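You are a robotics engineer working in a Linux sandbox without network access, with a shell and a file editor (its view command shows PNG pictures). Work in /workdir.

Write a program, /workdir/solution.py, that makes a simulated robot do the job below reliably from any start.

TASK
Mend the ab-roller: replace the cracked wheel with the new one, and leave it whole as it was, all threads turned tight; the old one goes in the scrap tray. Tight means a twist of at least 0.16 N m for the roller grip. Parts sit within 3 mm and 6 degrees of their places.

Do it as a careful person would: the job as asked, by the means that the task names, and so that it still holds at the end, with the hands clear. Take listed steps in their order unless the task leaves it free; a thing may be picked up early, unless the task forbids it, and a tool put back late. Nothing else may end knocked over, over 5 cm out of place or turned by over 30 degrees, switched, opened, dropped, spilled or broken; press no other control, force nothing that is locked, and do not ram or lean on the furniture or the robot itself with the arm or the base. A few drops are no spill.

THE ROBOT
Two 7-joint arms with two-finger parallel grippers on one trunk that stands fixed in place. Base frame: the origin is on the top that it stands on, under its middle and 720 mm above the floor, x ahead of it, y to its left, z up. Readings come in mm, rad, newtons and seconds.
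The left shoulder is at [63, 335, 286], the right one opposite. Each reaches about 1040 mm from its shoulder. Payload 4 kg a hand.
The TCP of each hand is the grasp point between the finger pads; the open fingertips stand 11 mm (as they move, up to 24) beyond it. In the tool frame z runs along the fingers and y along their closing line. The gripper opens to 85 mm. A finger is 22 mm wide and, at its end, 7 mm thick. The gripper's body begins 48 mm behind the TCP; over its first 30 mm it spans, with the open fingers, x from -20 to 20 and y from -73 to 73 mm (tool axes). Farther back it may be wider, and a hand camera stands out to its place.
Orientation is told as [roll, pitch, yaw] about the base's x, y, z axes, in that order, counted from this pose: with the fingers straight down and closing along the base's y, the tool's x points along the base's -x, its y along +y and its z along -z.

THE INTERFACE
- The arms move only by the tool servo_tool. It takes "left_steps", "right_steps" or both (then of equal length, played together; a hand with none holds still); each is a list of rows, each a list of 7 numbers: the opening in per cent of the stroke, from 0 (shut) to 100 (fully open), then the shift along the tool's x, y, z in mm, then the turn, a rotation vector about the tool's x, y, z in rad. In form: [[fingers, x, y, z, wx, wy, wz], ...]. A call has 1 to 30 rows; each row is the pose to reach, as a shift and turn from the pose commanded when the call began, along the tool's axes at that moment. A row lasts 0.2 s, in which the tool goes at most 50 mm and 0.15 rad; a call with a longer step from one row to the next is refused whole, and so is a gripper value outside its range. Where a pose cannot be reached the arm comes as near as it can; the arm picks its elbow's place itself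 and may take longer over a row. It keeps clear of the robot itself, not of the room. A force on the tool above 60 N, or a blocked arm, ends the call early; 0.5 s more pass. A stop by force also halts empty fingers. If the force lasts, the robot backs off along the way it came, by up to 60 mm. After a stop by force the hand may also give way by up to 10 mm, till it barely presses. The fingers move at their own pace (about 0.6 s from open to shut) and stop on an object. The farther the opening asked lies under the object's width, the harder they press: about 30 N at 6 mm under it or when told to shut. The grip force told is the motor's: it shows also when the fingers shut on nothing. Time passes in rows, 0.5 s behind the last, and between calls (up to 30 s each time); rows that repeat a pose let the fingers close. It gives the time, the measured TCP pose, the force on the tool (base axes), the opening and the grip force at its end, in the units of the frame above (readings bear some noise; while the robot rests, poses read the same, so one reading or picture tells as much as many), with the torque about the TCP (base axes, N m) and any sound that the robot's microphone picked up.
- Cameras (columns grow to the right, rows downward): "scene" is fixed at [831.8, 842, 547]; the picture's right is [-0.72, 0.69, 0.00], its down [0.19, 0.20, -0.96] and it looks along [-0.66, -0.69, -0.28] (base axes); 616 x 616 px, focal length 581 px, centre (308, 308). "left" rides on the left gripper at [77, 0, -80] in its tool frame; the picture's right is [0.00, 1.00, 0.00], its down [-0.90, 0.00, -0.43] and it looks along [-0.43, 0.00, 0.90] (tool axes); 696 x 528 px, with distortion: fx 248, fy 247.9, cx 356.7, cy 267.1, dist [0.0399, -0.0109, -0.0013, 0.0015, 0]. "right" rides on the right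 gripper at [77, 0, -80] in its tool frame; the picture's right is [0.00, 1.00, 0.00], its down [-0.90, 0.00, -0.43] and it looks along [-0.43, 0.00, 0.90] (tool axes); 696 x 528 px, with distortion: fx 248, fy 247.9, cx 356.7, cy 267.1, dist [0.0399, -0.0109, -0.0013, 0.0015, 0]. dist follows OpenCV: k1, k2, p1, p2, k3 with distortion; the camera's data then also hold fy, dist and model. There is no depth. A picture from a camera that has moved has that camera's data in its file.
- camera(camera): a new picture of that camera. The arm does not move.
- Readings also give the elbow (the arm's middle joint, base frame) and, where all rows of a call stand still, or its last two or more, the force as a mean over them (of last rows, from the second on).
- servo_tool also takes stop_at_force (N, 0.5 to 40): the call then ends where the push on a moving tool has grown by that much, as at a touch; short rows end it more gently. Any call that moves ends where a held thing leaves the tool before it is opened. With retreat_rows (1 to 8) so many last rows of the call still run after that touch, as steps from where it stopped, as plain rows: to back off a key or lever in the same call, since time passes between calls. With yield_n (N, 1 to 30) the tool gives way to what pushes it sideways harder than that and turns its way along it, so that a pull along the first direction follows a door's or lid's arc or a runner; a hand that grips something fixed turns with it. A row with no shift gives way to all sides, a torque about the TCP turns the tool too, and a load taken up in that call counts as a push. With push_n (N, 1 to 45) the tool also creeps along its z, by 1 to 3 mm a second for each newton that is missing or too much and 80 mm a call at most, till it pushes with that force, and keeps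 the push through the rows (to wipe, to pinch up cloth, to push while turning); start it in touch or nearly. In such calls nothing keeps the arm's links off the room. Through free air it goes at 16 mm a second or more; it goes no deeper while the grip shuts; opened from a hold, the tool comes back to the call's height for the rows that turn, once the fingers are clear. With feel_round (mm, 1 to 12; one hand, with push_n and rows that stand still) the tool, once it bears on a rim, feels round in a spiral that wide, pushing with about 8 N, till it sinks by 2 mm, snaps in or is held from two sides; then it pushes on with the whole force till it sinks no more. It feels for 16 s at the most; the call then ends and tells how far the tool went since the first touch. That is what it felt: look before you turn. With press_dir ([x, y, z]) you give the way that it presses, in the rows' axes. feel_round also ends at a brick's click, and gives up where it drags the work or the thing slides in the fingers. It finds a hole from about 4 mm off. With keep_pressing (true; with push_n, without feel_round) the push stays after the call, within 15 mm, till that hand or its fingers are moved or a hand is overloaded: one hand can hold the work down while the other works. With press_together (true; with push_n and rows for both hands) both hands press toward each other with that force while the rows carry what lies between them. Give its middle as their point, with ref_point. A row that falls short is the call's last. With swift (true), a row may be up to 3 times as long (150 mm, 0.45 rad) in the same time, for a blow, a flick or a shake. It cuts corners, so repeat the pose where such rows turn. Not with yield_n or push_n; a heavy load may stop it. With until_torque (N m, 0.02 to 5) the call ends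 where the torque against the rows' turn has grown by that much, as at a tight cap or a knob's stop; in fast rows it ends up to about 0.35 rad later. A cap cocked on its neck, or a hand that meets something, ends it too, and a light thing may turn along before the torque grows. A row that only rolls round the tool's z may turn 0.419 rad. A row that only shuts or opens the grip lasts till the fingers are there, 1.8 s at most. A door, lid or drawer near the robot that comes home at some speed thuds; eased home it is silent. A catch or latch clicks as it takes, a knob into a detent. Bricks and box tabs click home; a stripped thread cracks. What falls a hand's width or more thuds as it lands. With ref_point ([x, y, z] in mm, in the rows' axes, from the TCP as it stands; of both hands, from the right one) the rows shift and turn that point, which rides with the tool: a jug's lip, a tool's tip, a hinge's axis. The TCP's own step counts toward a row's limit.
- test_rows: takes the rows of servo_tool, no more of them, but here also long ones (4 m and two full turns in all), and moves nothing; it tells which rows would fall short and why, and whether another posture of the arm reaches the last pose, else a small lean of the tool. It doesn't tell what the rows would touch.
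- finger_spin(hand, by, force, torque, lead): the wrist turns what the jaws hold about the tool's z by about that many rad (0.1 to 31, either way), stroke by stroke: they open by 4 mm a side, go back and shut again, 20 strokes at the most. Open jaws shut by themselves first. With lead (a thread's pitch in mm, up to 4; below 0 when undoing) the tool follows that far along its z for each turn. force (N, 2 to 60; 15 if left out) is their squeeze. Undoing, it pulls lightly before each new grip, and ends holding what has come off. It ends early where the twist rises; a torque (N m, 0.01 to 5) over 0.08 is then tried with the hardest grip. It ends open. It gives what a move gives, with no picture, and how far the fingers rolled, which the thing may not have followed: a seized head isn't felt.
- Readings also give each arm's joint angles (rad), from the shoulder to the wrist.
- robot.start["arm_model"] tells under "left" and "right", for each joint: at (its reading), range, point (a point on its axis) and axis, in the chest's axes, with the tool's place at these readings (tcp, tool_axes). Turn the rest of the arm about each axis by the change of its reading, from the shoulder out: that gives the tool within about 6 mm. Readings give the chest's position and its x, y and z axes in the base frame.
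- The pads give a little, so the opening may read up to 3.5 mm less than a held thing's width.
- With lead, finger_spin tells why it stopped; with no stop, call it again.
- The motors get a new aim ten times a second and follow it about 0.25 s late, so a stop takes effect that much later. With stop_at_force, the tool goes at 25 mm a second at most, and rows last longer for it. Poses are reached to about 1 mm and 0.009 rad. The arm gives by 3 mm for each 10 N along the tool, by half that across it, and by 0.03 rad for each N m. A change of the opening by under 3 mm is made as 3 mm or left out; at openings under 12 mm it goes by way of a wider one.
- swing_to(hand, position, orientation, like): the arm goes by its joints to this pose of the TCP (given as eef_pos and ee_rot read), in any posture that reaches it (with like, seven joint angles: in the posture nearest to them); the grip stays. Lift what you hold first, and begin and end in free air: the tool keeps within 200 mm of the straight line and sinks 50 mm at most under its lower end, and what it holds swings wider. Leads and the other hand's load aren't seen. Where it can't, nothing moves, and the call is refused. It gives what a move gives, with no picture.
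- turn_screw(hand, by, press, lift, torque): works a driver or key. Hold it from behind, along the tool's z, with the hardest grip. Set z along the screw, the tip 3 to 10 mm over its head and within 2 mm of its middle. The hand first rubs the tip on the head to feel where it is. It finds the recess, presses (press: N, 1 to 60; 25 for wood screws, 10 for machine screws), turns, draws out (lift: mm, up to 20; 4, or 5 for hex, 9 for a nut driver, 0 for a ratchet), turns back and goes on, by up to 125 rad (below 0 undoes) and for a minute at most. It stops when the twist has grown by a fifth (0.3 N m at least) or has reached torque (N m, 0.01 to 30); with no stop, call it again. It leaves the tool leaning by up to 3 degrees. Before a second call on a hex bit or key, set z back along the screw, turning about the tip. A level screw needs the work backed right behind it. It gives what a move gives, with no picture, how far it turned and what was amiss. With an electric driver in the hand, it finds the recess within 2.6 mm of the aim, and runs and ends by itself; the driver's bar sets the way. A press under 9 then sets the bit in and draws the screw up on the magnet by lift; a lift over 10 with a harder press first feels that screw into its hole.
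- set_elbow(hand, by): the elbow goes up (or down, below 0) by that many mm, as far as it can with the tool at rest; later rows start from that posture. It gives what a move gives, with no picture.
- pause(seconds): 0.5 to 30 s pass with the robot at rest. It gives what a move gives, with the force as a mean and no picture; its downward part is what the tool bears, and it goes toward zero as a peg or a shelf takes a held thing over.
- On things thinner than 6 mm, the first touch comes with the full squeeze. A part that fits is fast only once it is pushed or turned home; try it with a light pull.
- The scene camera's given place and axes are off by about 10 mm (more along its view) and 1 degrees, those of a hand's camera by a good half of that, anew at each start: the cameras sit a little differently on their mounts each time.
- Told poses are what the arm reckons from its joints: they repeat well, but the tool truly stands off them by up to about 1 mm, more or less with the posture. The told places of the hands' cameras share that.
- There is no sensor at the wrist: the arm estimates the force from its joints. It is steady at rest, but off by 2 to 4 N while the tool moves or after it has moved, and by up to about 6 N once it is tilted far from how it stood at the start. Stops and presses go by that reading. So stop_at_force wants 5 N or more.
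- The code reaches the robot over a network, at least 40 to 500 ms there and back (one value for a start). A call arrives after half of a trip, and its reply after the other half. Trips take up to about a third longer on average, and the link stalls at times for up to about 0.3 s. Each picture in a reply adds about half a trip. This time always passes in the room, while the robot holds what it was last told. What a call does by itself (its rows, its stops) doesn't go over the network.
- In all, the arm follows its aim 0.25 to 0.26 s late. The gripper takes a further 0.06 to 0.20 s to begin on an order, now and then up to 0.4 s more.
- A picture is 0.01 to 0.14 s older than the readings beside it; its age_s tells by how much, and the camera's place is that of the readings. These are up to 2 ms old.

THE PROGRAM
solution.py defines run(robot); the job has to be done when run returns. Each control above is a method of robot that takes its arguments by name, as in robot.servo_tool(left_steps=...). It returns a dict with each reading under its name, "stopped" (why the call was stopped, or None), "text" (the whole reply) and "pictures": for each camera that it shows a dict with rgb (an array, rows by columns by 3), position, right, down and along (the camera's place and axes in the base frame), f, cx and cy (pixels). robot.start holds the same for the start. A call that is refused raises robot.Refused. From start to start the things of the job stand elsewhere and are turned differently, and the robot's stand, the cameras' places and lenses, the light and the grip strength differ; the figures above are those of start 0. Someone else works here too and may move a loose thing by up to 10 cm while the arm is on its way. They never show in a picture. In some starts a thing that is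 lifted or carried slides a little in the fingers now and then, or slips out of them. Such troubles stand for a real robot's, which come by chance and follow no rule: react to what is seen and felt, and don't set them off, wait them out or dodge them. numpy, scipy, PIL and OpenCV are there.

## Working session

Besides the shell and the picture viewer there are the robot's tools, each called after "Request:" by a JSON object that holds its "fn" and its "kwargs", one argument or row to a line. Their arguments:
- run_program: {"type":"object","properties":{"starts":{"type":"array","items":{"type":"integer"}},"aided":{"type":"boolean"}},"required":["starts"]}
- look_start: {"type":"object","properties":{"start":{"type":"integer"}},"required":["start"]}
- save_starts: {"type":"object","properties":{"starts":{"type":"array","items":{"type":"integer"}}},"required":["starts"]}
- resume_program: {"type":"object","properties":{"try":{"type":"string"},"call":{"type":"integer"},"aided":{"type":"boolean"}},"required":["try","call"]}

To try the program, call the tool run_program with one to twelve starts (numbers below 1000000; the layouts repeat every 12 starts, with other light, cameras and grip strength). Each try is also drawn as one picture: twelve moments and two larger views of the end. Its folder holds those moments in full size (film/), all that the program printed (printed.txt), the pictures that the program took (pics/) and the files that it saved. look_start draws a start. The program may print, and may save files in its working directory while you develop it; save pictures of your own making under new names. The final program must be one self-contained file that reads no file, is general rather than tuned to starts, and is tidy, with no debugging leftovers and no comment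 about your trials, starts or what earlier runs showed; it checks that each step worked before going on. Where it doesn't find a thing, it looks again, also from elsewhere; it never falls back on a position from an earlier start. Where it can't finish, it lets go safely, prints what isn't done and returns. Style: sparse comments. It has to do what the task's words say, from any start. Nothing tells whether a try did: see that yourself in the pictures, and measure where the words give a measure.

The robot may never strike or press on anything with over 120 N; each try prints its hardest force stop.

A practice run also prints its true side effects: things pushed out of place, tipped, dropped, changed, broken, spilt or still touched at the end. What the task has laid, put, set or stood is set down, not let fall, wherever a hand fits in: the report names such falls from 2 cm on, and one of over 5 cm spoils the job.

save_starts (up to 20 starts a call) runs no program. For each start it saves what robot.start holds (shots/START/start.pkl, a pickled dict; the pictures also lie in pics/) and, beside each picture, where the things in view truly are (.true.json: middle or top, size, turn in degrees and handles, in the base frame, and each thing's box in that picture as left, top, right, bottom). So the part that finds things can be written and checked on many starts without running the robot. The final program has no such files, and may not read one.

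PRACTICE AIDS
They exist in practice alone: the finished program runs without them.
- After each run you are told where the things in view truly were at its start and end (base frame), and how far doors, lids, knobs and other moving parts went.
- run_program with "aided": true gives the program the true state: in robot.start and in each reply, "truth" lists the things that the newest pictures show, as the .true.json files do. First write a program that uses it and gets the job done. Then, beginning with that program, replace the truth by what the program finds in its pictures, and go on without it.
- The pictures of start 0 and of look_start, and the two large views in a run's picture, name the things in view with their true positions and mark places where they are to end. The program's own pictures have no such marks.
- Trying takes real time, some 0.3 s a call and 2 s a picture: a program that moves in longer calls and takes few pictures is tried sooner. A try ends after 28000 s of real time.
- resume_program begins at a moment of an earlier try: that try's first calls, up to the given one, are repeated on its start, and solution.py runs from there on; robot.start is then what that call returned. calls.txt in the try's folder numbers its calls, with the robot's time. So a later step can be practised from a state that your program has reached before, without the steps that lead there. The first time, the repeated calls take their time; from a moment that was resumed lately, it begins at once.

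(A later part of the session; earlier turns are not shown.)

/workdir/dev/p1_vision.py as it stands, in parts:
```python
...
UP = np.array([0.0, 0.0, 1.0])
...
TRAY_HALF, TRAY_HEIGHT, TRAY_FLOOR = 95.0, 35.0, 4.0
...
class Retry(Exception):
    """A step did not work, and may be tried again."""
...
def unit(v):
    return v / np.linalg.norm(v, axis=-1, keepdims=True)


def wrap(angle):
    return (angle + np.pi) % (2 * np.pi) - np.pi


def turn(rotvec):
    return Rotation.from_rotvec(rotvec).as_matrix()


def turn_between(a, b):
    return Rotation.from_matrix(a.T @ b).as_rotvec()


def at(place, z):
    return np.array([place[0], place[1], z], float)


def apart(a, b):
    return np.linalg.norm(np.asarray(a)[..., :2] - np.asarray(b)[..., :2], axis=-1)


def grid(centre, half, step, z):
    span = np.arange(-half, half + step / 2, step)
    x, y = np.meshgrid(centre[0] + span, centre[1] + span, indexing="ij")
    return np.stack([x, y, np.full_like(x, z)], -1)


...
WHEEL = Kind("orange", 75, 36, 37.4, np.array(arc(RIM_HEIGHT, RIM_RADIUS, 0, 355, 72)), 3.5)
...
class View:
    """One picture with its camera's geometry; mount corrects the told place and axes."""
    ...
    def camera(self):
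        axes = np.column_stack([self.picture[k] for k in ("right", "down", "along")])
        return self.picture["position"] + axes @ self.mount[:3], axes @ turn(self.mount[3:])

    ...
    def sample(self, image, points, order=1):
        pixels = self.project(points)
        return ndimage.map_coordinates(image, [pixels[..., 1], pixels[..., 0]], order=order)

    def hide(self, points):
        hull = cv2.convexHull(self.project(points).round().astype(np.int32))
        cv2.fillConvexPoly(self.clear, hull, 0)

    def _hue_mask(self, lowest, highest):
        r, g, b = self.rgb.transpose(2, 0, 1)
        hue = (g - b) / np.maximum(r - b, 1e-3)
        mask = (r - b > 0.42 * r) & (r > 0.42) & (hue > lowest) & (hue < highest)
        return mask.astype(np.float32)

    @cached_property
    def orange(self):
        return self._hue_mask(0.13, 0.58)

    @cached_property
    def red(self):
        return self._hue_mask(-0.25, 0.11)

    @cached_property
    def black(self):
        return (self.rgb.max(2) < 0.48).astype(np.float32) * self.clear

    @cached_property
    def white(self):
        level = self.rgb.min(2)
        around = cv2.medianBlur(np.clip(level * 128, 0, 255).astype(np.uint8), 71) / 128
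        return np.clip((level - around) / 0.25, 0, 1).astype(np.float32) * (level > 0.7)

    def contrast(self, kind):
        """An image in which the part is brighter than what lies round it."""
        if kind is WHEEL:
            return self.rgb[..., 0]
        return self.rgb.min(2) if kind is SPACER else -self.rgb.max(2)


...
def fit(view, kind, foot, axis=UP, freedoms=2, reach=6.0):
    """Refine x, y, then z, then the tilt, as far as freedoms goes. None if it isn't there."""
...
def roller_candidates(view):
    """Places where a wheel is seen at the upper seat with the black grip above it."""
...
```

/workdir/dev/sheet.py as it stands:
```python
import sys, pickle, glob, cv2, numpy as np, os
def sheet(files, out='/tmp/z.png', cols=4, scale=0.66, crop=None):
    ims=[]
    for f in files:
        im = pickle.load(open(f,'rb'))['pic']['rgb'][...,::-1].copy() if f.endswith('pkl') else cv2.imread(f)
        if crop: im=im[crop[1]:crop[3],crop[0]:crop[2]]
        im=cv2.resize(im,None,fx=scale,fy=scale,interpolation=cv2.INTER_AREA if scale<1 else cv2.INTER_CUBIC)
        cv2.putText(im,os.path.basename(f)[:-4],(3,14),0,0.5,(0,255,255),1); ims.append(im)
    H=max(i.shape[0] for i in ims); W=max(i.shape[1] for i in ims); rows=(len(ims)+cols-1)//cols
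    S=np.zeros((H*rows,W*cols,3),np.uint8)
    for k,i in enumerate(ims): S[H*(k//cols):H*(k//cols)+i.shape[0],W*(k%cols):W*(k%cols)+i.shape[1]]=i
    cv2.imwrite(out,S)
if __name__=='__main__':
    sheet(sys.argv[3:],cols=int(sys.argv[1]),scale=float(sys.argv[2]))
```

```bash
cd /workdir; cat > dev/t_col.py <<'EOF'
import sys,pickle,json,time; sys.path.insert(0,'dev')
from p1_vision import *
np.set_printoptions(suppress=True, precision=2, linewidth=200)
for s in range(32):
    d=pickle.load(open(f'shots/{s}/start.pkl','rb')); T=json.load(open(f'shots/{s}/pics/000_scene.true.json'))['things']
    out=[]
    for cam in ('scene','right'):
        v=View(d['pictures'][cam]); T=json.load(open(f'shots/{s}/pics/000_{cam}.true.json'))['things']
        tint=(cv2.GaussianBlur(v.picture['rgb'].astype(np.float32),(0,0),0.7).mean((0,1))/v.rgb.mean((0,1)))
        o=f'{cam} {tint.round()}'
        for t in T:
            if t['name']=='wheel' and t['centre'][2]<50 and 'box' in t:
                l,u,r,b=t['box']; p=v.rgb[max(u,0):b,max(l,0):r].reshape(-1,3); sat=(p[:,0]-p[:,2])/p[:,0]; m=(sat>0.35)&(p[:,0]>0.6); p=p[m]
                if len(p)>20: o+=f' hue {np.percentile((p[:,1]-p[:,2])/(p[:,0]-p[:,2]),[10,90])} sat {np.percentile(sat[m],[20])}'
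        out.append(o)
    print(s,' | '.join(out))
EOF
python3 dev/t_col.py; python3 dev/sheet.py 3 0.7 shots/15/pics/000_scene.png shots/27/pics/000_scene.png shots/27/pics/000_right.png
```

```text
0 scene [124. 119. 116.] hue [0.13 0.25] sat [0.45] | right [169. 159. 149.] hue [0.25 0.31] sat [0.63]
1 scene [140. 142. 145.] hue [0.22 0.29] sat [0.67] | right [140. 141. 143.] hue [0.26 0.31] sat [0.55]
2 scene [124. 119. 114.] hue [0.25 0.29] sat [0.78] | right [141. 144. 141.] hue [0.25 0.28] sat [0.64]
3 scene [140. 134. 127.] hue [0.24 0.31] sat [0.75] | right [142. 150. 150.] hue [0.25 0.29] sat [0.61]
4 scene [143. 146. 144.] hue [0.22 0.27] sat [0.61] | right [191. 184. 174.] hue [0.27 0.35] sat [0.5]
5 scene [132. 138. 134.] hue [0.22 0.27] sat [0.66] | right [165. 173. 170.] hue [0.28 0.37] sat [0.55]
6 scene [119. 122. 124.] hue [0.25 0.31] sat [0.7] | right [172. 173. 175.] hue [0.28 0.35] sat [0.55]
7 scene [145. 139. 136.] hue [0.26 0.31] sat [0.74] | right [152. 152. 151.] hue [0.26 0.31] sat [0.61]
8 scene [139. 133. 128.] hue [0.25 0.29] sat [0.77] | right [121. 115. 111.] hue [0.25 0.28] sat [0.7]
9 scene [124. 117. 107.] hue [0.2  0.27] sat [0.68] | right [142. 133. 126.] hue [0.26 0.3 ] sat [0.71]
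10 scene [148. 146. 148.] hue [0.25 0.3 ] sat [0.73] | right [138. 140. 147.] hue [0.25 0.3 ] sat [0.59]
11 scene [114. 115. 113.] hue [0.26 0.29] sat [0.78] | right [117. 119. 118.] hue [0.24 0.28] sat [0.7]
12 scene [124. 118. 103.] hue [0.26 0.3 ] sat [0.75] | right [139. 132. 122.] hue [0.26 0.29] sat [0.67]
13 scene [143. 145. 152.] hue [0.25 0.3 ] sat [0.76] | right [136. 139. 148.] hue [0.24 0.28] sat [0.68]
14 scene [131. 127. 120.] hue [0.25 0.28] sat [0.76] | right [134. 134. 129.] hue [0.25 0.29] sat [0.64]
15 scene [136. 120. 113.] hue [0.24 0.33] sat [0.54] | right [177. 171. 166.] hue [0.29 0.38] sat [0.39]
16 scene [114. 120. 125.] hue [0.22 0.27] sat [0.68] | right [136. 133. 134.] hue [0.24 0.29] sat [0.65]
17 scene [124. 118. 108.] hue [0.24 0.31] sat [0.77] | right [148. 147. 141.] hue [0.27 0.31] sat [0.63]
18 scene [136. 133. 135.] hue [0.26 0.3 ] sat [0.76] | right [138. 140. 146.] hue [0.24 0.3 ] sat [0.62]
19 scene [128. 124. 123.] hue [0.18 0.25] sat [0.57] | right [145. 144. 146.] hue [0.26 0.31] sat [0.62]
20 scene [115. 121. 120.] hue [0.25 0.28] sat [0.73] | right [143. 144. 142.] hue [0.26 0.29] sat [0.61]
21 scene [121. 118. 115.] hue [0.22 0.29] sat [0.68] | right [139. 125. 119.] hue [0.26 0.29] sat [0.7]
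22 scene [166. 164. 165.] hue [0.26 0.36] sat [0.71] | right [154. 154. 151.] hue [0.24 0.3 ] sat [0.6]
23 scene [107. 100.  95.] hue [0.26 0.3 ] sat [0.79] | right [139. 139. 134.] hue [0.26 0.3 ] sat [0.68]
24 scene [130. 128. 124.] hue [0.2  0.29] sat [0.7] | right [160. 149. 139.] hue [0.26 0.3 ] sat [0.62]
25 scene [163. 149. 138.] hue [0.24 0.33] sat [0.57] | right [180. 173. 169.] hue [0.32 0.44] sat [0.38]
26 scene [156. 152. 148.] hue [0.3  0.43] sat [0.61] | right [154. 146. 140.] hue [0.27 0.32] sat [0.48]
27 scene [120. 125. 125.] hue [0.23 0.26] sat [0.6] | right [135. 140. 137.] hue [0.25 0.29] sat [0.62]
28 scene [120. 112. 104.] hue [0.16 0.3 ] sat [0.69] | right [156. 142. 128.] hue [0.27 0.31] sat [0.54]
29 scene [145. 140. 129.] hue [0.24 0.31] sat [0.73] | right [158. 162. 157.] hue [0.27 0.31] sat [0.54]
30 scene [147. 142. 134.] hue [0.25 0.31] sat [0.77] | right [156. 156. 153.] hue [0.27 0.32] sat [0.55]
31 scene [132. 124. 125.] hue [0.26 0.3 ] sat [0.73] | right [146. 144. 146.] hue [0.27 0.31] sat [0.56]
```

View /tmp/z.png

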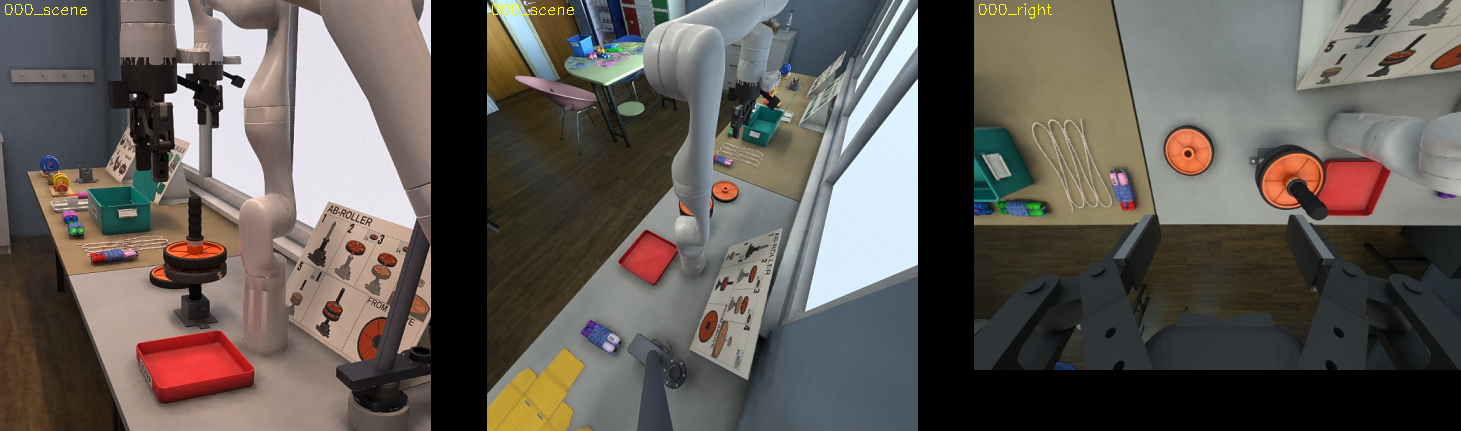

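```bash
cd /workdir; df -h . | tail -1; python3 - <<'EOF'
s=open('dev/p1_vision.py').read()
s=s.replace("mask = (r - b > 0.42 * r) & (r > 0.42) & (hue > lowest) & (hue < highest)","mask = (r - b > np.minimum(0.42 * r, 0.3)) & (r > 0.42) & (hue > lowest) & (hue < highest)")
s=s.replace('''    def contrast(self, kind):''','''    @cached_property
    def bare(self):
        """Smooth grey, as the bench is where nothing lies on it."""
        soft = cv2.GaussianBlur(self.rgb, (0, 0), 1.2)
        r, g, b = soft.transpose(2, 0, 1)
        grey = (abs(r - g) < 0.12 * g) & (b - g > -0.1 * g) & (b - g < 0.25 * g) & (g > 0.5)
        return (grey & (np.hypot(*np.gradient(g)) < 0.028)).astype(np.float32)

    def contrast(self, kind):''')
s+='''

def find_tray(view):
    """The middle of the red tray if the whole of it shows, else None."""
    step = 2.5
    cells = grid(view.camera()[0], 600, step, TRAY_FLOOR)
    red = view.sample(view.red, cells) * view.sample(view.red, cells + (TRAY_HEIGHT - TRAY_FLOOR) * UP)
    red = ndimage.binary_opening(red > 0.5, iterations=1).astype(np.uint8)
    for contour in cv2.findContours(red, cv2.RETR_EXTERNAL, cv2.CHAIN_APPROX_SIMPLE)[0]:
        (col, row), sides, _ = cv2.minAreaRect(contour)
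        filled = cv2.contourArea(contour) > 0.75 * sides[0] * sides[1]
        if filled and all(abs(step * (side + 1) - 2 * TRAY_HALF) < 10 for side in sides):
            return cells[0, 0] + step * np.array([row, col, 0])
    return None
'''
open('dev/p1_vision.py','w').write(s)
EOF
cat > dev/p2_arm.py <<'EOF'


# ---------------------------------------------------------------- moving

STROKE = 85.0
FINGERTIP = 24.0
PINCH = 15.0
LOOKOUT = 450.0
HAND_SPHERES = np.array([
    (0, 32, 12, 12), (0, -32, 12, 12), (0, 42, -18, 18), (0, -42, -18, 18),
    (0, 46, -55, 26), (0, -46, -55, 26), (85, 0, -98, 28), (-48, 0, -110, 28),
    (55, 0, -160, 45), (0, 0, -120, 42), (0, 0, -200, 45), (0, 0, -290, 70)], float)


def tool_axes(heading, lean=0.0):
    """Fingers down, the camera on the heading's side, the wrist leaning that way."""
    return turn(heading * UP) @ turn([0, lean, 0]) @ np.diag([1.0, -1.0, -1.0])


def cylinder(foot, radius, height, axis=UP):
    side = unit(np.cross(axis, [0.6, 0.8, 0.1]))
    angle = np.linspace(0, 2 * np.pi, 24)[:, None]
    ring = foot + radius * (np.cos(angle) * side + np.sin(angle) * np.cross(axis, side))
    return np.vstack([ring, ring + height * axis])


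class Arm:
    def __init__(self, robot, side):
        self.robot, self.side = robot, side
        self.reading = robot.start
        self.opening = STROKE
        self.mount = np.zeros(6)
        model = robot.start["arm_model"][side]
        chest, axes = robot.start["chest position"], np.array(robot.start["chest axes"])
        joints = chest + np.array(model["point"] + [model["tcp"]]) @ axes
        self.shoulder = at(joints[0], joints[1][2])
        upper, fore, self.hand_length = np.linalg.norm(np.diff(joints[1::2], axis=0), axis=1)
        bend = model["range"][3][1]
        self.nearest = np.sqrt(upper ** 2 + fore ** 2 + 2 * upper * fore * np.cos(bend)) + 18
        self.farthest = upper + fore - 35

    def read(self, name):
        return np.array(self.reading[f"{self.side}_{name}"], float)

    @property
    def position(self):
        return self.read("eef_pos")

    @property
    def axes(self):
        return Rotation.from_euler("xyz", self.read("ee_rot")).as_matrix() * [-1, 1, -1]

    @property
    def width(self):
        return float(self.read("grip_width"))

    def bearing(self, place):
        return np.arctan2(place[1] - self.shoulder[1], place[0] - self.shoulder[0])

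    def outward(self, bearing, distance, z):
        return at(self.shoulder + distance * turn(bearing * UP)[:, 0], z)

    def reaches(self, position, axes):
        wrist = position - self.hand_length * axes[:, 2]
        return self.nearest < np.linalg.norm(wrist - self.shoulder) < self.farthest

    def play(self, rows, **options):
        """Play rows of shift and turn; returns why the call stopped early, if it did."""
        steps = [[100 * self.opening / STROKE, *map(float, row)] for row in rows]
        self.reading = self.robot.servo_tool(**{f"{self.side}_steps": steps}, **options)
        return self.reading["stopped"]

    def follow(self, poses, **options):
        for first in range(0, len(poses), 20):
            start, axes = self.position, self.axes
            stopped = self.play([[*(p - start) @ axes, *turn_between(axes, r)]
                                 for p, r in poses[first:first + 20]], **options)
            if stopped:
                return stopped
        return None

    def go(self, position, axes=None, step=30.0, **options):
        start, begin = self.position, self.axes
        swing = turn_between(begin, begin if axes is None else axes)
        count = int(max(np.linalg.norm(position - start) / step, np.linalg.norm(swing) / 0.13)) + 1
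        return self.follow([(start + t * (position - start), begin @ turn(t * swing))
                            for t in np.arange(1, count + 1) / count], **options)

    def feel(self, position, axes=None, force=6.0, step=4.0):
        """Go gently; true if something stopped the hand."""
        return bool(self.go(position, axes, step, stop_at_force=force))

    def sweep(self, position, axes):
        """Go round the arm's own base, never rolling the wrist through its dead zone."""
        def polar(p, r):
            heading = np.arctan2(r[0, 1], -r[1, 1])
            state = [self.bearing(p), apart(p, self.shoulder), p[2], wrap(heading - self.bearing(p))]
            return np.array(state), turn(-heading * UP) @ r

        (start, begin), (end, final) = polar(self.position, self.axes), polar(position, axes)
        change, swing = end - start, turn_between(begin, final)
        length = np.linalg.norm(change[:3] * [max(start[1], end[1]), 1, 1])
        count = int(max(length / 35, np.hypot(change[0] + change[3], np.linalg.norm(swing)) / 0.13)) + 1
        poses = []
        for t in np.arange(1, count + 1) / count:
            bearing, distance, z, roll = start + t * change
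            poses.append((self.outward(bearing, distance, z),
                          turn((bearing + roll) * UP) @ begin @ turn(t * swing)))
        return self.follow(poses)

    def travel(self, position, axes, height):
        """Up to the height, across, and down."""
        stopped = None
        if apart(position, self.position) > 12 or np.linalg.norm(turn_between(self.axes, axes)) > 0.1:
            if self.position[2] < height - 2:
                stopped = self.go(at(self.position, height))
            stopped = stopped or self.sweep(at(position, max(height, position[2])), axes)
        if not stopped and np.linalg.norm(position - self.position) > 1.5:
            stopped = self.go(position, axes)
        if stopped or np.linalg.norm(position - self.position) > 8:
            raise Retry(f"the {self.side} hand did not arrive ({stopped or 'out of reach'})")

    def fingers(self, opening):
        self.opening = opening
        self.play([np.zeros(6)] * 2)

    def roll(self, angle, sink=0.0, step=0.4, **options):
        """Turn about the tool's z, clockwise as seen from above if the angle is positive."""
        count = int(abs(angle) / step) + 1
        return self.play(np.outer(np.arange(1, count + 1) / count, [0, 0, sink, 0, 0, angle]), **options)

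    def view(self, picture):
        view = View(picture, self.mount)
        inner = self.width / 2 - 2
        for side in (1, -1):
            for section in (((inner, 26), (inner + 12, 26), (inner, -26), (inner + 18, -26)),
                            ((inner, -14), (inner + 38, -22), (0, -85), (82, -85))):
                corners = [(x, side * y, z) for x in (-14, 14) for y, z in section]
                corners += [(22, side * y, z) for y, z in section if section[0][1] < 0]
                view.hide(self.position + np.array(corners) @ self.axes.T)
        palm = [(x, y, z) for x in (-40, 40) for y in (-45, 45) for z in (-68, -90)]
        view.hide(self.position + np.array(palm) @ self.axes.T)
        return view

    def look(self):
        return self.view(self.robot.camera(camera=self.side)["pictures"][self.side])

    def look_from(self, place):
        self.travel(at(place, LOOKOUT), tool_axes(self.bearing(place)), LOOKOUT)
        return self.look()

    def stand_aside(self):
        bearing = np.copysign(0.45, self.shoulder[1])
        self.travel(self.outward(bearing, 330, LOOKOUT), tool_axes(bearing), LOOKOUT)
EOF
cat > dev/p3_job.py <<'EOF'


# ---------------------------------------------------------------- the job

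class Job:
    def __init__(self, robot):
        self.robot = robot
        self.arms = [Arm(robot, "left"), Arm(robot, "right")]

    def rough_roller(self):
        pictures = self.robot.start["pictures"]
        views = [View(pictures["scene"])] + [arm.view(pictures[arm.side]) for arm in self.arms]
        found = [c for view in views for c in roller_candidates(view)]
        print(found)
        return max(found, key=lambda c: c[1])[0]


def run(robot):
    job = Job(robot)
    place = job.rough_roller()
    arm, other = sorted(job.arms, key=lambda a: abs(apart(place, a.shoulder) - 400))
    other.stand_aside()
    for k in (-0.7, 0.7):
        arm.look_from(arm.outward(arm.bearing(place) + k, 360, 0))
    view = arm.look_from(place)
    place = roller_candidates(view)[0][0]
    print(place)
    for roll in (0, 1.57, -1.57):
        arm.travel(at(place, 330), tool_axes(arm.bearing(place) + roll), 330)
        print(fit(arm.look(), WHEEL, place, reach=12))
EOF
cat > dev/debug.py <<'EOF'


# ---- development hooks
import pickle as _pk, sys as _sys, time as _time
np.set_printoptions(suppress=True, precision=2, linewidth=200)
_n = [0]
def _tr(r):
    return [(t['name'][:7], [int(v) for v in t['centre']], int(t['yaw']), t['tilt']) for t in r.get('truth', []) if 'centre' in t and t['name'] in ('wheel', 'white spacer', 'roller grip', 'cracked wheel', 'scrap tray')]
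def _who():
    f, out = _sys._getframe(2), []
    while f and f.f_code.co_name != 'run':
        if f.f_code.co_name not in ('follow', 'attempt', '<lambda>', 'mend'): out.append(f.f_code.co_name)
        f = f.f_back
    return '>'.join(out[::-1][-4:])
_log = open('log.txt', 'w', buffering=1)
_print = print
def print(*a):
    _print(*a); _print('##', *a, file=_log)
def dbg(*a):
    _print('  #', *a, file=_log)
def _look(self):
    r = self.robot.camera(camera=self.side)
    pic = r['pictures'][self.side]
    _n[0] += 1
    small = dict(pic, rgb=cv2.imencode('.png', pic['rgb'])[1])
    w = _who()
    _pk.dump(dict(pic=small, side=self.side, reading={k: v for k, v in self.reading.items() if k.startswith(self.side + '_')}, mount=self.mount.copy(), truth=r.get('truth'), who=w), open(f'v{_n[0]:03d}.pkl', 'wb'))
    _print(f'LOOK {_n[0]}', w, _tr(r), file=_log)
    return self.view(pic)
Arm.look = _look
_play = Arm.play
def _play2(self, rows, **o):
    out = _play(self, rows, **o)
    r = self.reading
    extra = [l[:150] for l in r['text'].split('\n') if not l.startswith(('left_', 'right_', 'chest', 'time', 'right joints', 'left joints'))]
    extra = ['TOUCH' if 'as much as was asked' in l else l for l in extra]
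    _print(r['time'], _who(), self.position, 'F', self.read('force'), 'Mz', self.read('moment')[2], 'w', self.width, self.read('finger_force'), 'q', self.read('joint angles').round(1), extra or '', file=_log)
    return out
Arm.play = _play2
EOF
cat > dev/build.sh <<'EOF'
#!/bin/sh
cd /workdir
cat dev/p1_vision.py dev/p2_arm.py dev/p3_job.py > dev/core.py
if [ "$1" = final ]; then cp dev/core.py solution.py; else cat dev/core.py dev/debug.py $1 > solution.py; fi
python3 -m py_compile solution.py
EOF
chmod +x dev/build.sh; dev/build.sh
```

```text
/dev/vda        252G  1.7G   80G   2% /
```

Request:
{"fn": "run_program", "kwargs": {
  "starts": [0,4,9,11,15,25,26,27,6,28,5,22],
  "aided": true
}}

```text
start 0: the program crashed; ended at 14 s after 4 calls; force stops 0; side effects: none; picture: runs/013_start0/film.png
truly, at the start (base frame, mm): wheel middle [231.0, -156.0, 18.0], turned 144.0 degrees; wheel middle [151.0, -20.0, 166.0], turned 90.0 degrees; white spacer middle [150.0, -20.0, 190.0], turned 90.0 degrees; roller grip middle [151.0, -20.0, 246.0], turned 90.0 degrees; cracked wheel middle [151.0, -20.0, 130.0], turned 90.0 degrees; scrap top [241.0, 230.0, 4.0], turned 90.0 degrees
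truly, at the end (base frame, mm): wheel middle [231.0, -156.0, 18.0], turned 144.0 degrees; wheel middle [151.0, -20.0, 166.0], turned 90.0 degrees; white spacer middle [150.0, -20.0, 190.0], turned 90.0 degrees; roller grip middle [151.0, -20.0, 246.0], turned 90.0 degrees; cracked wheel middle [151.0, -20.0, 130.0], turned 90.0 degrees; scrap top [241.0, 230.0, 4.0], turned 90.0 degrees; red wound rope middle [249.0, -505.0, 16.0], turned 93.0 degrees
[(array([155.95,  -4.85, 148.  ]), np.float32(0.5646737)), (array([151.05, -17.1 , 148.  ]), np.float32(0.374191))]
Traceback (most recent call last):
  File "solution.py", line 447, in run
    arm.look_from(arm.outward(arm.bearing(place) + k, 360, 0))
    ~~~~~~~~~~~~~^^^^^^^^^^^^^^^^^^^^^^^^^^^^^^^^^^^^^^^^^^^^^
  File "solution.py", line 418, in look_from
    self.travel(at(place, LOOKOUT), tool_axes(self.bearing(place)), LOOKOUT)
    ~~~~~~~~~~~^^^^^^^^^^^^^^^^^^^^^^^^^^^^^^^^^^^^^^^^^^^^^^^^^^^^^^^^^^^^^
  File "solution.py", line 390, in travel
    raise Retry(f"the {self.side} hand did not arrive ({stopped or 'out of reach'})")
<run_path>.Retry: the left hand did not arrive (out of reach)

start 4: the program crashed; ended at 18 s after 6 calls; force stops 0; side effects: none; picture: runs/013_start4/film.png
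truly, at the start (base frame, mm): wheel middle [310.0, -249.0, 18.0], turned 149.0 degrees; wheel middle [150.0, -20.0, 166.0], turned 90.0 degrees; white spacer middle [150.0, -20.0, 190.0], turned 90.0 degrees; roller grip middle [150.0, -20.0, 246.0], turned 90.0 degrees; cracked wheel middle [150.0, -20.0, 130.0], turned 90.0 degrees; scrap top [241.0, 230.0, 4.0], turned 90.0 degrees
truly, at the end (base frame, mm): wheel middle [310.0, -249.0, 18.0], turned 149.0 degrees; wheel middle [150.0, -20.0, 166.0], turned 90.0 degrees; white spacer middle [150.0, -20.0, 190.0], turned 90.0 degrees; roller grip middle [150.0, -20.0, 246.0], turned 90.0 degrees; cracked wheel middle [150.0, -20.0, 130.0], turned 90.0 degrees; scrap top [241.0, 230.0, 4.0], turned 90.0 degrees
[(array([165.75,  66.2 , 148.  ]), np.float32(0.6005367)), (array([155.95, -17.1 , 148.  ]), np.float32(0.375))]
Traceback (most recent call last):
  File "solution.py", line 447, in run
    arm.look_from(arm.outward(arm.bearing(place) + k, 360, 0))
    ~~~~~~~~~~~~~^^^^^^^^^^^^^^^^^^^^^^^^^^^^^^^^^^^^^^^^^^^^^
  File "solution.py", line 418, in look_from
    self.travel(at(place, LOOKOUT), tool_axes(self.bearing(place)), LOOKOUT)
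    ~~~~~~~~~~~^^^^^^^^^^^^^^^^^^^^^^^^^^^^^^^^^^^^^^^^^^^^^^^^^^^^^^^^^^^^^
  File "solution.py", line 390, in travel
    raise Retry(f"the {self.side} hand did not arrive ({stopped or 'out of reach'})")
<run_path>.Retry: the right hand did not arrive (out of reach)

start 9: the program crashed; ended at 14 s after 4 calls; force stops 0; side effects: none; picture: runs/013_start9/film.png
truly, at the start (base frame, mm): wheel middle [149.0, -167.0, 18.0], turned -114.0 degrees; wheel middle [150.0, -20.0, 166.0], turned 90.0 degrees; white spacer middle [150.0, -20.0, 190.0], turned 90.0 degrees; roller grip middle [150.0, -20.0, 246.0], turned 90.0 degrees; cracked wheel middle [150.0, -20.0, 130.0], turned 90.0 degrees; scrap top [241.0, 230.0, 4.0], turned 90.0 degrees
truly, at the end (base frame, mm): wheel middle [149.0, -167.0, 18.0], turned -114.0 degrees; wheel middle [150.0, -20.0, 166.0], turned 90.0 degrees; white spacer middle [150.0, -20.0, 190.0], turned 90.0 degrees; roller grip middle [150.0, -20.0, 246.0], turned 90.0 degrees; cracked wheel middle [150.0, -20.0, 130.0], turned 90.0 degrees; scrap top [241.0, 230.0, 4.0], turned 90.0 degrees; red wound rope middle [248.0, -505.0, 16.0], turned 93.0 degrees
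[(array([ 80.  , -53.85, 148.  ]), np.float32(0.36531395))]
Traceback (most recent call last):
  File "solution.py", line 447, in run
    arm.look_from(arm.outward(arm.bearing(place) + k, 360, 0))
    ~~~~~~~~~~~~~^^^^^^^^^^^^^^^^^^^^^^^^^^^^^^^^^^^^^^^^^^^^^
  File "solution.py", line 418, in look_from
    self.travel(at(place, LOOKOUT), tool_axes(self.bearing(place)), LOOKOUT)
    ~~~~~~~~~~~^^^^^^^^^^^^^^^^^^^^^^^^^^^^^^^^^^^^^^^^^^^^^^^^^^^^^^^^^^^^^
  File "solution.py", line 390, in travel
    raise Retry(f"the {self.side} hand did not arrive ({stopped or 'out of reach'})")
<run_path>.Retry: the left hand did not arrive (out of reach)

start 11: the program ran to its end; ended at 33 s after 16 calls; force stops 0; side effects: none; picture: runs/013_start11/film.png
truly, at the start (base frame, mm): wheel middle [195.0, -798.0, 18.0], turned -152.0 degrees; wheel middle [201.0, -570.0, 166.0], turned 90.0 degrees; white spacer middle [200.0, -570.0, 190.0], turned 90.0 degrees; roller grip middle [201.0, -570.0, 246.0], turned 90.0 degrees; cracked wheel middle [201.0, -570.0, 130.0], turned 90.0 degrees; scrap top [291.0, -320.0, 4.0], turned 90.0 degrees
truly, at the end (base frame, mm): wheel middle [195.0, -798.0, 18.0], turned -152.0 degrees; wheel middle [201.0, -570.0, 166.0], turned 90.0 degrees; roller grip middle [201.0, -570.0, 246.0], turned 90.0 degrees; cracked wheel middle [201.0, -570.0, 130.0], turned 90.0 degrees; scrap top [291.0, -320.0, 4.0], turned 90.0 degrees; scrap tray middle [291.0, -320.0, 18.0], turned 90.0 degrees; yellow prize box right front ear middle [380.0, 455.0, 2.0], turned to -0.0 degrees (shut 90.0, open 0.0)
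truly, parts that move: yellow prize box right front ear turns from 90 (shut) to 0 (open) degrees: -0 at the start, -0 to -0 on the way, -0 at the end
[(array([ 212.3 , -563.45,  148.  ]), np.float32(0.82698554)), (array([ 212.3 , -568.35,  148.  ]), np.float32(0.38151667))]
[ 192.7 -561.   148. ]
(array([ 193.74, -560.78,  148.  ]), array([0., 0., 1.]))
(array([ 192.21, -576.57,  148.  ]), array([0., 0., 1.]))
(array([ 209.55, -562.1 ,  148.  ]), array([0., 0., 1.]))

start 15: the program ran to its end; ended at 37 s after 15 calls; force stops 0; side effects: none; picture: runs/013_start15/film.png
truly, at the start (base frame, mm): wheel middle [119.0, -779.0, 18.0], turned 104.0 degrees; wheel middle [150.0, -520.0, 166.0], turned 90.0 degrees; white spacer middle [150.0, -520.0, 190.0], turned 90.0 degrees; roller grip middle [150.0, -520.0, 246.0], turned 90.0 degrees; cracked wheel middle [150.0, -520.0, 130.0], turned 90.0 degrees; scrap top [240.0, -270.0, 4.0], turned 90.0 degrees
truly, at the end (base frame, mm): wheel middle [119.0, -779.0, 18.0], turned 104.0 degrees; wheel middle [150.0, -520.0, 166.0], turned 90.0 degrees; white spacer middle [150.0, -520.0, 190.0], turned 90.0 degrees; roller grip middle [150.0, -520.0, 246.0], turned 90.0 degrees; cracked wheel middle [150.0, -520.0, 130.0], turned 90.0 degrees; scrap top [240.0, -270.0, 4.0], turned 90.0 degrees; scrap tray middle [240.0, -270.0, 18.0], turned 90.0 degrees
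[(array([ 165.75, -467.9 ,  148.  ]), np.float32(0.67840743)), (array([ 151.05, -521.8 ,  148.  ]), np.float32(0.9339448))]
[ 148.6  -519.35  148.  ]
None
None
None

start 25: the program ran to its end; ended at 34 s after 16 calls; force stops 0; side effects: none; picture: runs/013_start25/film.png
truly, at the start (base frame, mm): wheel middle [147.0, -744.0, 18.0], turned -137.0 degrees; wheel middle [150.0, -520.0, 166.0], turned 90.0 degrees; white spacer middle [150.0, -520.0, 190.0], turned 90.0 degrees; roller grip middle [150.0, -520.0, 246.0], turned 90.0 degrees; cracked wheel middle [150.0, -520.0, 130.0], turned 90.0 degrees; scrap top [240.0, -270.0, 4.0], turned 90.0 degrees
truly, at the end (base frame, mm): wheel middle [147.0, -744.0, 18.0], turned -137.0 degrees; wheel middle [150.0, -520.0, 166.0], turned 90.0 degrees; white spacer middle [150.0, -520.0, 190.0], turned 90.0 degrees; roller grip middle [150.0, -520.0, 246.0], turned 90.0 degrees; cracked wheel middle [150.0, -520.0, 130.0], turned 90.0 degrees; scrap top [240.0, -270.0, 4.0], turned 90.0 degrees; scrap tray middle [240.0, -270.0, 18.0], turned 90.0 degrees; leaflet middle [-145.0, -322.0, 133.0], turned 85.0 degrees
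[(array([ 165.75, -502.2 ,  148.  ]), np.float32(0.69695884)), (array([ 146.15, -521.8 ,  148.  ]), np.float32(0.90625))]
[ 151.05 -519.35  148.  ]
None
None
None

start 26: the program ran to its end; ended at 38 s after 16 calls; force stops 0; side effects: none; picture: runs/013_start26/film.png
truly, at the start (base frame, mm): wheel middle [77.0, -733.0, 18.0], turned -8.0 degrees; wheel middle [150.0, -520.0, 166.0], turned 90.0 degrees; white spacer middle [150.0, -520.0, 190.0], turned 90.0 degrees; roller grip middle [150.0, -520.0, 246.0], turned 90.0 degrees; cracked wheel middle [150.0, -520.0, 130.0], turned 90.0 degrees; scrap top [240.0, -270.0, 4.0], turned 90.0 degrees
truly, at the end (base frame, mm): wheel middle [77.0, -733.0, 18.0], turned -8.0 degrees; wheel middle [150.0, -520.0, 166.0], turned 90.0 degrees; white spacer middle [150.0, -520.0, 190.0], turned 90.0 degrees; roller grip middle [150.0, -520.0, 246.0], turned 90.0 degrees; cracked wheel middle [150.0, -520.0, 130.0], turned 90.0 degrees; scrap top [240.0, -270.0, 4.0], turned 90.0 degrees; scrap tray middle [240.0, -270.0, 18.0], turned 90.0 degrees; leaflet middle [-115.0, -304.0, 133.0], turned 90.0 degrees
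[(array([ 170.65, -526.7 ,  148.  ]), np.float32(0.6231634)), (array([ 574.9 , -975.05,  148.  ]), np.float32(0.41126373)), (array([ 146.15, -529.15,  148.  ]), np.float32(0.93601567))]
[ 155.95 -521.8   148.  ]
(array([ 154.28, -521.26,  148.  ]), array([0., 0., 1.]))
(array([ 150.72, -516.41,  148.  ]), array([0., 0., 1.]))
(array([ 149.27, -524.75,  148.  ]), array([0., 0., 1.]))

start 27: the program ran to its end; ended at 36 s after 17 calls; force stops 0; side effects: none; picture: runs/013_start27/film.png
truly, at the start (base frame, mm): wheel middle [119.0, -779.0, 18.0], turned 104.0 degrees; wheel middle [150.0, -520.0, 166.0], turned 90.0 degrees; white spacer middle [150.0, -520.0, 190.0], turned 90.0 degrees; roller grip middle [150.0, -520.0, 246.0], turned 90.0 degrees; cracked wheel middle [150.0, -520.0, 130.0], turned 90.0 degrees; scrap top [240.0, -270.0, 4.0], turned 90.0 degrees
truly, at the end (base frame, mm): wheel middle [119.0, -779.0, 18.0], turned 104.0 degrees; wheel middle [150.0, -520.0, 166.0], turned 90.0 degrees; roller grip middle [150.0, -520.0, 246.0], turned 90.0 degrees; cracked wheel middle [150.0, -520.0, 130.0], turned 90.0 degrees; scrap top [240.0, -270.0, 4.0], turned 90.0 degrees; scrap tray middle [240.0, -270.0, 18.0], turned 90.0 degrees
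[(array([ 143.7 , -524.25,  148.  ]), np.float32(0.8886678))]
[ 151.05 -521.8   148.  ]
(array([ 151.89, -522.8 ,  148.  ]), array([0., 0., 1.]))
(array([ 151.95, -518.04,  148.  ]), array([0., 0., 1.]))
(array([ 146.79, -522.74,  148.  ]), array([0., 0., 1.]))

start 6: the program ran to its end; ended at 35 s after 16 calls; force stops 0; side effects: none; picture: runs/013_start6/film.png
truly, at the start (base frame, mm): wheel middle [273.0, -584.0, 18.0], turned -84.0 degrees; wheel middle [150.0, -520.0, 166.0], turned 90.0 degrees; white spacer middle [150.0, -520.0, 190.0], turned 90.0 degrees; roller grip middle [150.0, -520.0, 246.0], turned 90.0 degrees; cracked wheel middle [150.0, -520.0, 130.0], turned 90.0 degrees; scrap top [240.0, -270.0, 4.0], turned 90.0 degrees
truly, at the end (base frame, mm): wheel middle [273.0, -584.0, 18.0], turned -84.0 degrees; wheel middle [150.0, -520.0, 166.0], turned 90.0 degrees; white spacer middle [150.0, -520.0, 190.0], turned 90.0 degrees; roller grip middle [150.0, -520.0, 246.0], turned 90.0 degrees; cracked wheel middle [150.0, -520.0, 130.0], turned 90.0 degrees; scrap top [240.0, -270.0, 4.0], turned 90.0 degrees; scrap tray middle [240.0, -270.0, 18.0], turned 90.0 degrees; leaflet middle [-150.0, -319.0, 133.0], turned 83.0 degrees
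[(array([ 124.1 , -485.05,  148.  ]), np.float32(0.4219514)), (array([ 141.25, -526.7 ,  148.  ]), np.float32(0.75339776))]
[ 160.85 -524.25  148.  ]
(array([ 161.06, -523.89,  148.  ]), array([0., 0., 1.]))
(array([ 155.05, -509.67,  148.  ]), array([0., 0., 1.]))
(array([ 146.5, -529.7,  148. ]), array([0., 0., 1.]))

start 28: the program crashed; ended at 14 s after 4 calls; force stops 0; side effects: none; picture: runs/013_start28/film.png
truly, at the start (base frame, mm): wheel middle [310.0, -249.0, 18.0], turned 149.0 degrees; wheel middle [151.0, -20.0, 166.0], turned 90.0 degrees; white spacer middle [150.0, -20.0, 190.0], turned 90.0 degrees; roller grip middle [151.0, -20.0, 246.0], turned 90.0 degrees; cracked wheel middle [151.0, -20.0, 130.0], turned 90.0 degrees; scrap top [241.0, 230.0, 4.0], turned 90.0 degrees
truly, at the end (base frame, mm): wheel middle [310.0, -249.0, 18.0], turned 149.0 degrees; wheel middle [151.0, -20.0, 166.0], turned 90.0 degrees; white spacer middle [150.0, -20.0, 190.0], turned 90.0 degrees; roller grip middle [151.0, -20.0, 246.0], turned 90.0 degrees; cracked wheel middle [151.0, -20.0, 130.0], turned 90.0 degrees; scrap top [241.0, 230.0, 4.0], turned 90.0 degrees; red wound rope middle [249.0, -505.0, 16.0], turned 93.0 degrees
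[(array([158.4, -26.9, 148. ]), np.float32(0.4871162)), (array([146.15, -17.1 , 148.  ]), np.float32(0.24620204))]
Traceback (most recent call last):
  File "solution.py", line 447, in run
    arm.look_from(arm.outward(arm.bearing(place) + k, 360, 0))
    ~~~~~~~~~~~~~^^^^^^^^^^^^^^^^^^^^^^^^^^^^^^^^^^^^^^^^^^^^^
  File "solution.py", line 418, in look_from
    self.travel(at(place, LOOKOUT), tool_axes(self.bearing(place)), LOOKOUT)
    ~~~~~~~~~~~^^^^^^^^^^^^^^^^^^^^^^^^^^^^^^^^^^^^^^^^^^^^^^^^^^^^^^^^^^^^^
  File "solution.py", line 390, in travel
    raise Retry(f"the {self.side} hand did not arrive ({stopped or 'out of reach'})")
<run_path>.Retry: the left hand did not arrive (out of reach)

start 5: the program ran to its end; ended at 35 s after 16 calls; force stops 0; side effects: none; picture: runs/013_start5/film.png
truly, at the start (base frame, mm): wheel middle [173.0, -729.0, 18.0], turned -115.0 degrees; wheel middle [151.0, -520.0, 166.0], turned 90.0 degrees; white spacer middle [150.0, -520.0, 190.0], turned 90.0 degrees; roller grip middle [151.0, -520.0, 246.0], turned 90.0 degrees; cracked wheel middle [151.0, -520.0, 130.0], turned 90.0 degrees; scrap top [241.0, -270.0, 4.0], turned 90.0 degrees
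truly, at the end (base frame, mm): wheel middle [173.0, -729.0, 18.0], turned -115.0 degrees; wheel middle [151.0, -520.0, 166.0], turned 90.0 degrees; white spacer middle [150.0, -520.0, 190.0], turned 90.0 degrees; roller grip middle [151.0, -520.0, 246.0], turned 90.0 degrees; cracked wheel middle [151.0, -520.0, 130.0], turned 90.0 degrees; scrap top [241.0, -270.0, 4.0], turned 90.0 degrees; leaflet middle [-135.0, -333.0, 133.0], turned 84.0 degrees; scrap tray middle [241.0, -270.0, 18.0], turned 90.0 degrees
[(array([ 190.25, -470.35,  148.  ]), np.float32(0.71132445)), (array([ 151.05, -521.8 ,  148.  ]), np.float32(0.50510836))]
[ 148.6  -524.25  148.  ]
None
None
None

start 22: the program ran to its end; ended at 31 s after 16 calls; force stops 0; side effects: none; picture: runs/013_start22/film.png
truly, at the start (base frame, mm): wheel middle [109.0, -746.0, 18.0], turned -128.0 degrees; wheel middle [150.0, -520.0, 166.0], turned 90.0 degrees; white spacer middle [150.0, -520.0, 190.0], turned 90.0 degrees; roller grip middle [150.0, -520.0, 246.0], turned 90.0 degrees; cracked wheel middle [150.0, -520.0, 130.0], turned 90.0 degrees; scrap top [240.0, -270.0, 4.0], turned 90.0 degrees
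truly, at the end (base frame, mm): wheel middle [109.0, -746.0, 18.0], turned -128.0 degrees; wheel middle [150.0, -520.0, 166.0], turned 90.0 degrees; white spacer middle [150.0, -520.0, 190.0], turned 90.0 degrees; roller grip middle [150.0, -520.0, 246.0], turned 90.0 degrees; cracked wheel middle [150.0, -520.0, 130.0], turned 90.0 degrees; scrap top [240.0, -270.0, 4.0], turned 90.0 degrees; scrap tray middle [240.0, -270.0, 18.0], turned 90.0 degrees; leaflet middle [-143.0, -313.0, 133.0], turned 97.0 degrees
[(array([ 121.65, -521.8 ,  148.  ]), np.float32(0.5486553)), (array([ 146.15, -521.8 ,  148.  ]), np.float32(0.5134637))]
[ 151.05 -524.25  148.  ]
None
None
None
```

```bash
cd /workdir; tail -3 runs/013_start0/log.txt | cut -c1-330; tail -2 runs/013_start4/log.txt | cut -c1-330; cat > dev/util.py <<'EOF'
import sys,pickle,glob,os; sys.path.insert(0,'/workdir/dev')
from core import *
import core
np.set_printoptions(suppress=True, precision=2, linewidth=200)
class FakeRobot:
    start=pickle.load(open('/workdir/shots/0/start.pkl','rb'))
    Refused=RuntimeError
def load(f, mount=None):
    d=pickle.load(open(f,'rb')); pic=dict(d['pic'],rgb=cv2.imdecode(d['pic']['rgb'],1))
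    a=Arm(FakeRobot,d['side']); a.reading=d['reading']; a.mount=d['mount'].copy() if mount is None else mount
    v=a.view(pic); v.truth=d['truth']; v.arm=a; v.who=d['who']; v.name='/'.join(f.split('/')[-2:])[:-4]
    return v
def tile(ims,cols=4,scale=0.6,out='/tmp/z.png',names=None):
    L=[]
    for k,im in enumerate(ims):
        if im.ndim==2: im=np.dstack([im]*3)
        if im.dtype!=np.uint8: im=np.clip(im*255,0,255).astype(np.uint8)
        im=cv2.resize(np.ascontiguousarray(im[...,::-1]),None,fx=scale,fy=scale,interpolation=cv2.INTER_AREA if scale<1 else cv2.INTER_CUBIC)
        if names: cv2.putText(im,names[k],(3,14),0,0.45,(0,255,255),1)
        L.append(im)
    H=max(i.shape[0] for i in L); W=max(i.shape[1] for i in L); rows=(len(L)+cols-1)//cols
    S=np.zeros((H*rows,W*min(cols,len(L)),3),np.uint8)
    for k,i in enumerate(L): S[H*(k//cols):H*(k//cols)+i.shape[0],W*(k%cols):W*(k%cols)+i.shape[1]]=i
    cv2.imwrite(out,S)
def masks(v):
    return np.dstack([np.maximum(v.orange,v.red),v.orange*0.6,0*v.red])+v.bare[...,None]*0.5+(1-v.clear)[...,None]*[0,0,0.6]+v.black[...,None]*[0,0.25,0]
if __name__=='__main__':
    V=[load(f) for f in sys.argv[3:]]
    tile([v.picture['rgb'] for v in V],int(sys.argv[1]),float(sys.argv[2]),names=[v.name for v in V])
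EOF
python3 -c "
import sys; sys.path.insert(0,'dev')
from util import *
V=[load(f'runs/013_start{s}/v00{k}.pkl') for s,k in ((15,4),(22,4),(25,1),(0,1) if 0 else (4,1))]
tile([v.picture['rgb'] for v in V]+[masks(v) for v in V])
"
```

```text
9.6 stand_aside>travel>sweep [ 356.7 -473.1  450.6] F [1.5 0.4 2. ] Mz -0.02 w 85.1 0.1 q [ 0.   0.   0.5  1.4 -0.   1.7  0. ] 
13.2 look_from>travel>sweep [-12.2 -21.7 450.3] F [0.3 0.  0.8] Mz -0.01 w 85.1 0.0 q [ 1.3  0.1 -0.5  1.3  0.1  1.7  0.3] ["left hand out of reach, approached as far as the arm can: row 13 (row 13: the arm would meet the robot's body; short by 12.0 mm and 0.035 rad)"]
14.3 look_from>travel>go [-11.9 -21.9 450.1] F [0.3 0.1 0.9] Mz 0.0 w 85.1 0.2 q [ 1.3  0.1 -0.5  1.3  0.1  1.7  0.3] ["left hand out of reach, approached as far as the arm can: row 1 (row 1: the arm would meet the robot's body; short by 26.0 mm and 0.052 rad)"]
17.2 look_from>travel>sweep [ -6.5  23.9 449.6] F [-0.5 -0.5 -0.2] Mz 0.07 w 85.2 0.2 q [ 1.4  0.1 -0.4  1.3  0.1  1.8 -0.1] ["right hand out of reach, approached as far as the arm can: row 13 (row 13: the arm would meet the robot's body; short by 25.0 mm and 0.07 rad)"]
18.0 look_from>travel>go [ -6.1  23.7 449.5] F [ 0.  -0.4  0. ] Mz 0.05 w 85.2 0.0 q [ 1.4  0.1 -0.4  1.3  0.1  1.8 -0.1] ["right hand out of reach, approached as far as the arm can: row 1 (row 1: the arm would meet the robot's body; short by 23.0 mm and 0.07 rad)"]
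```

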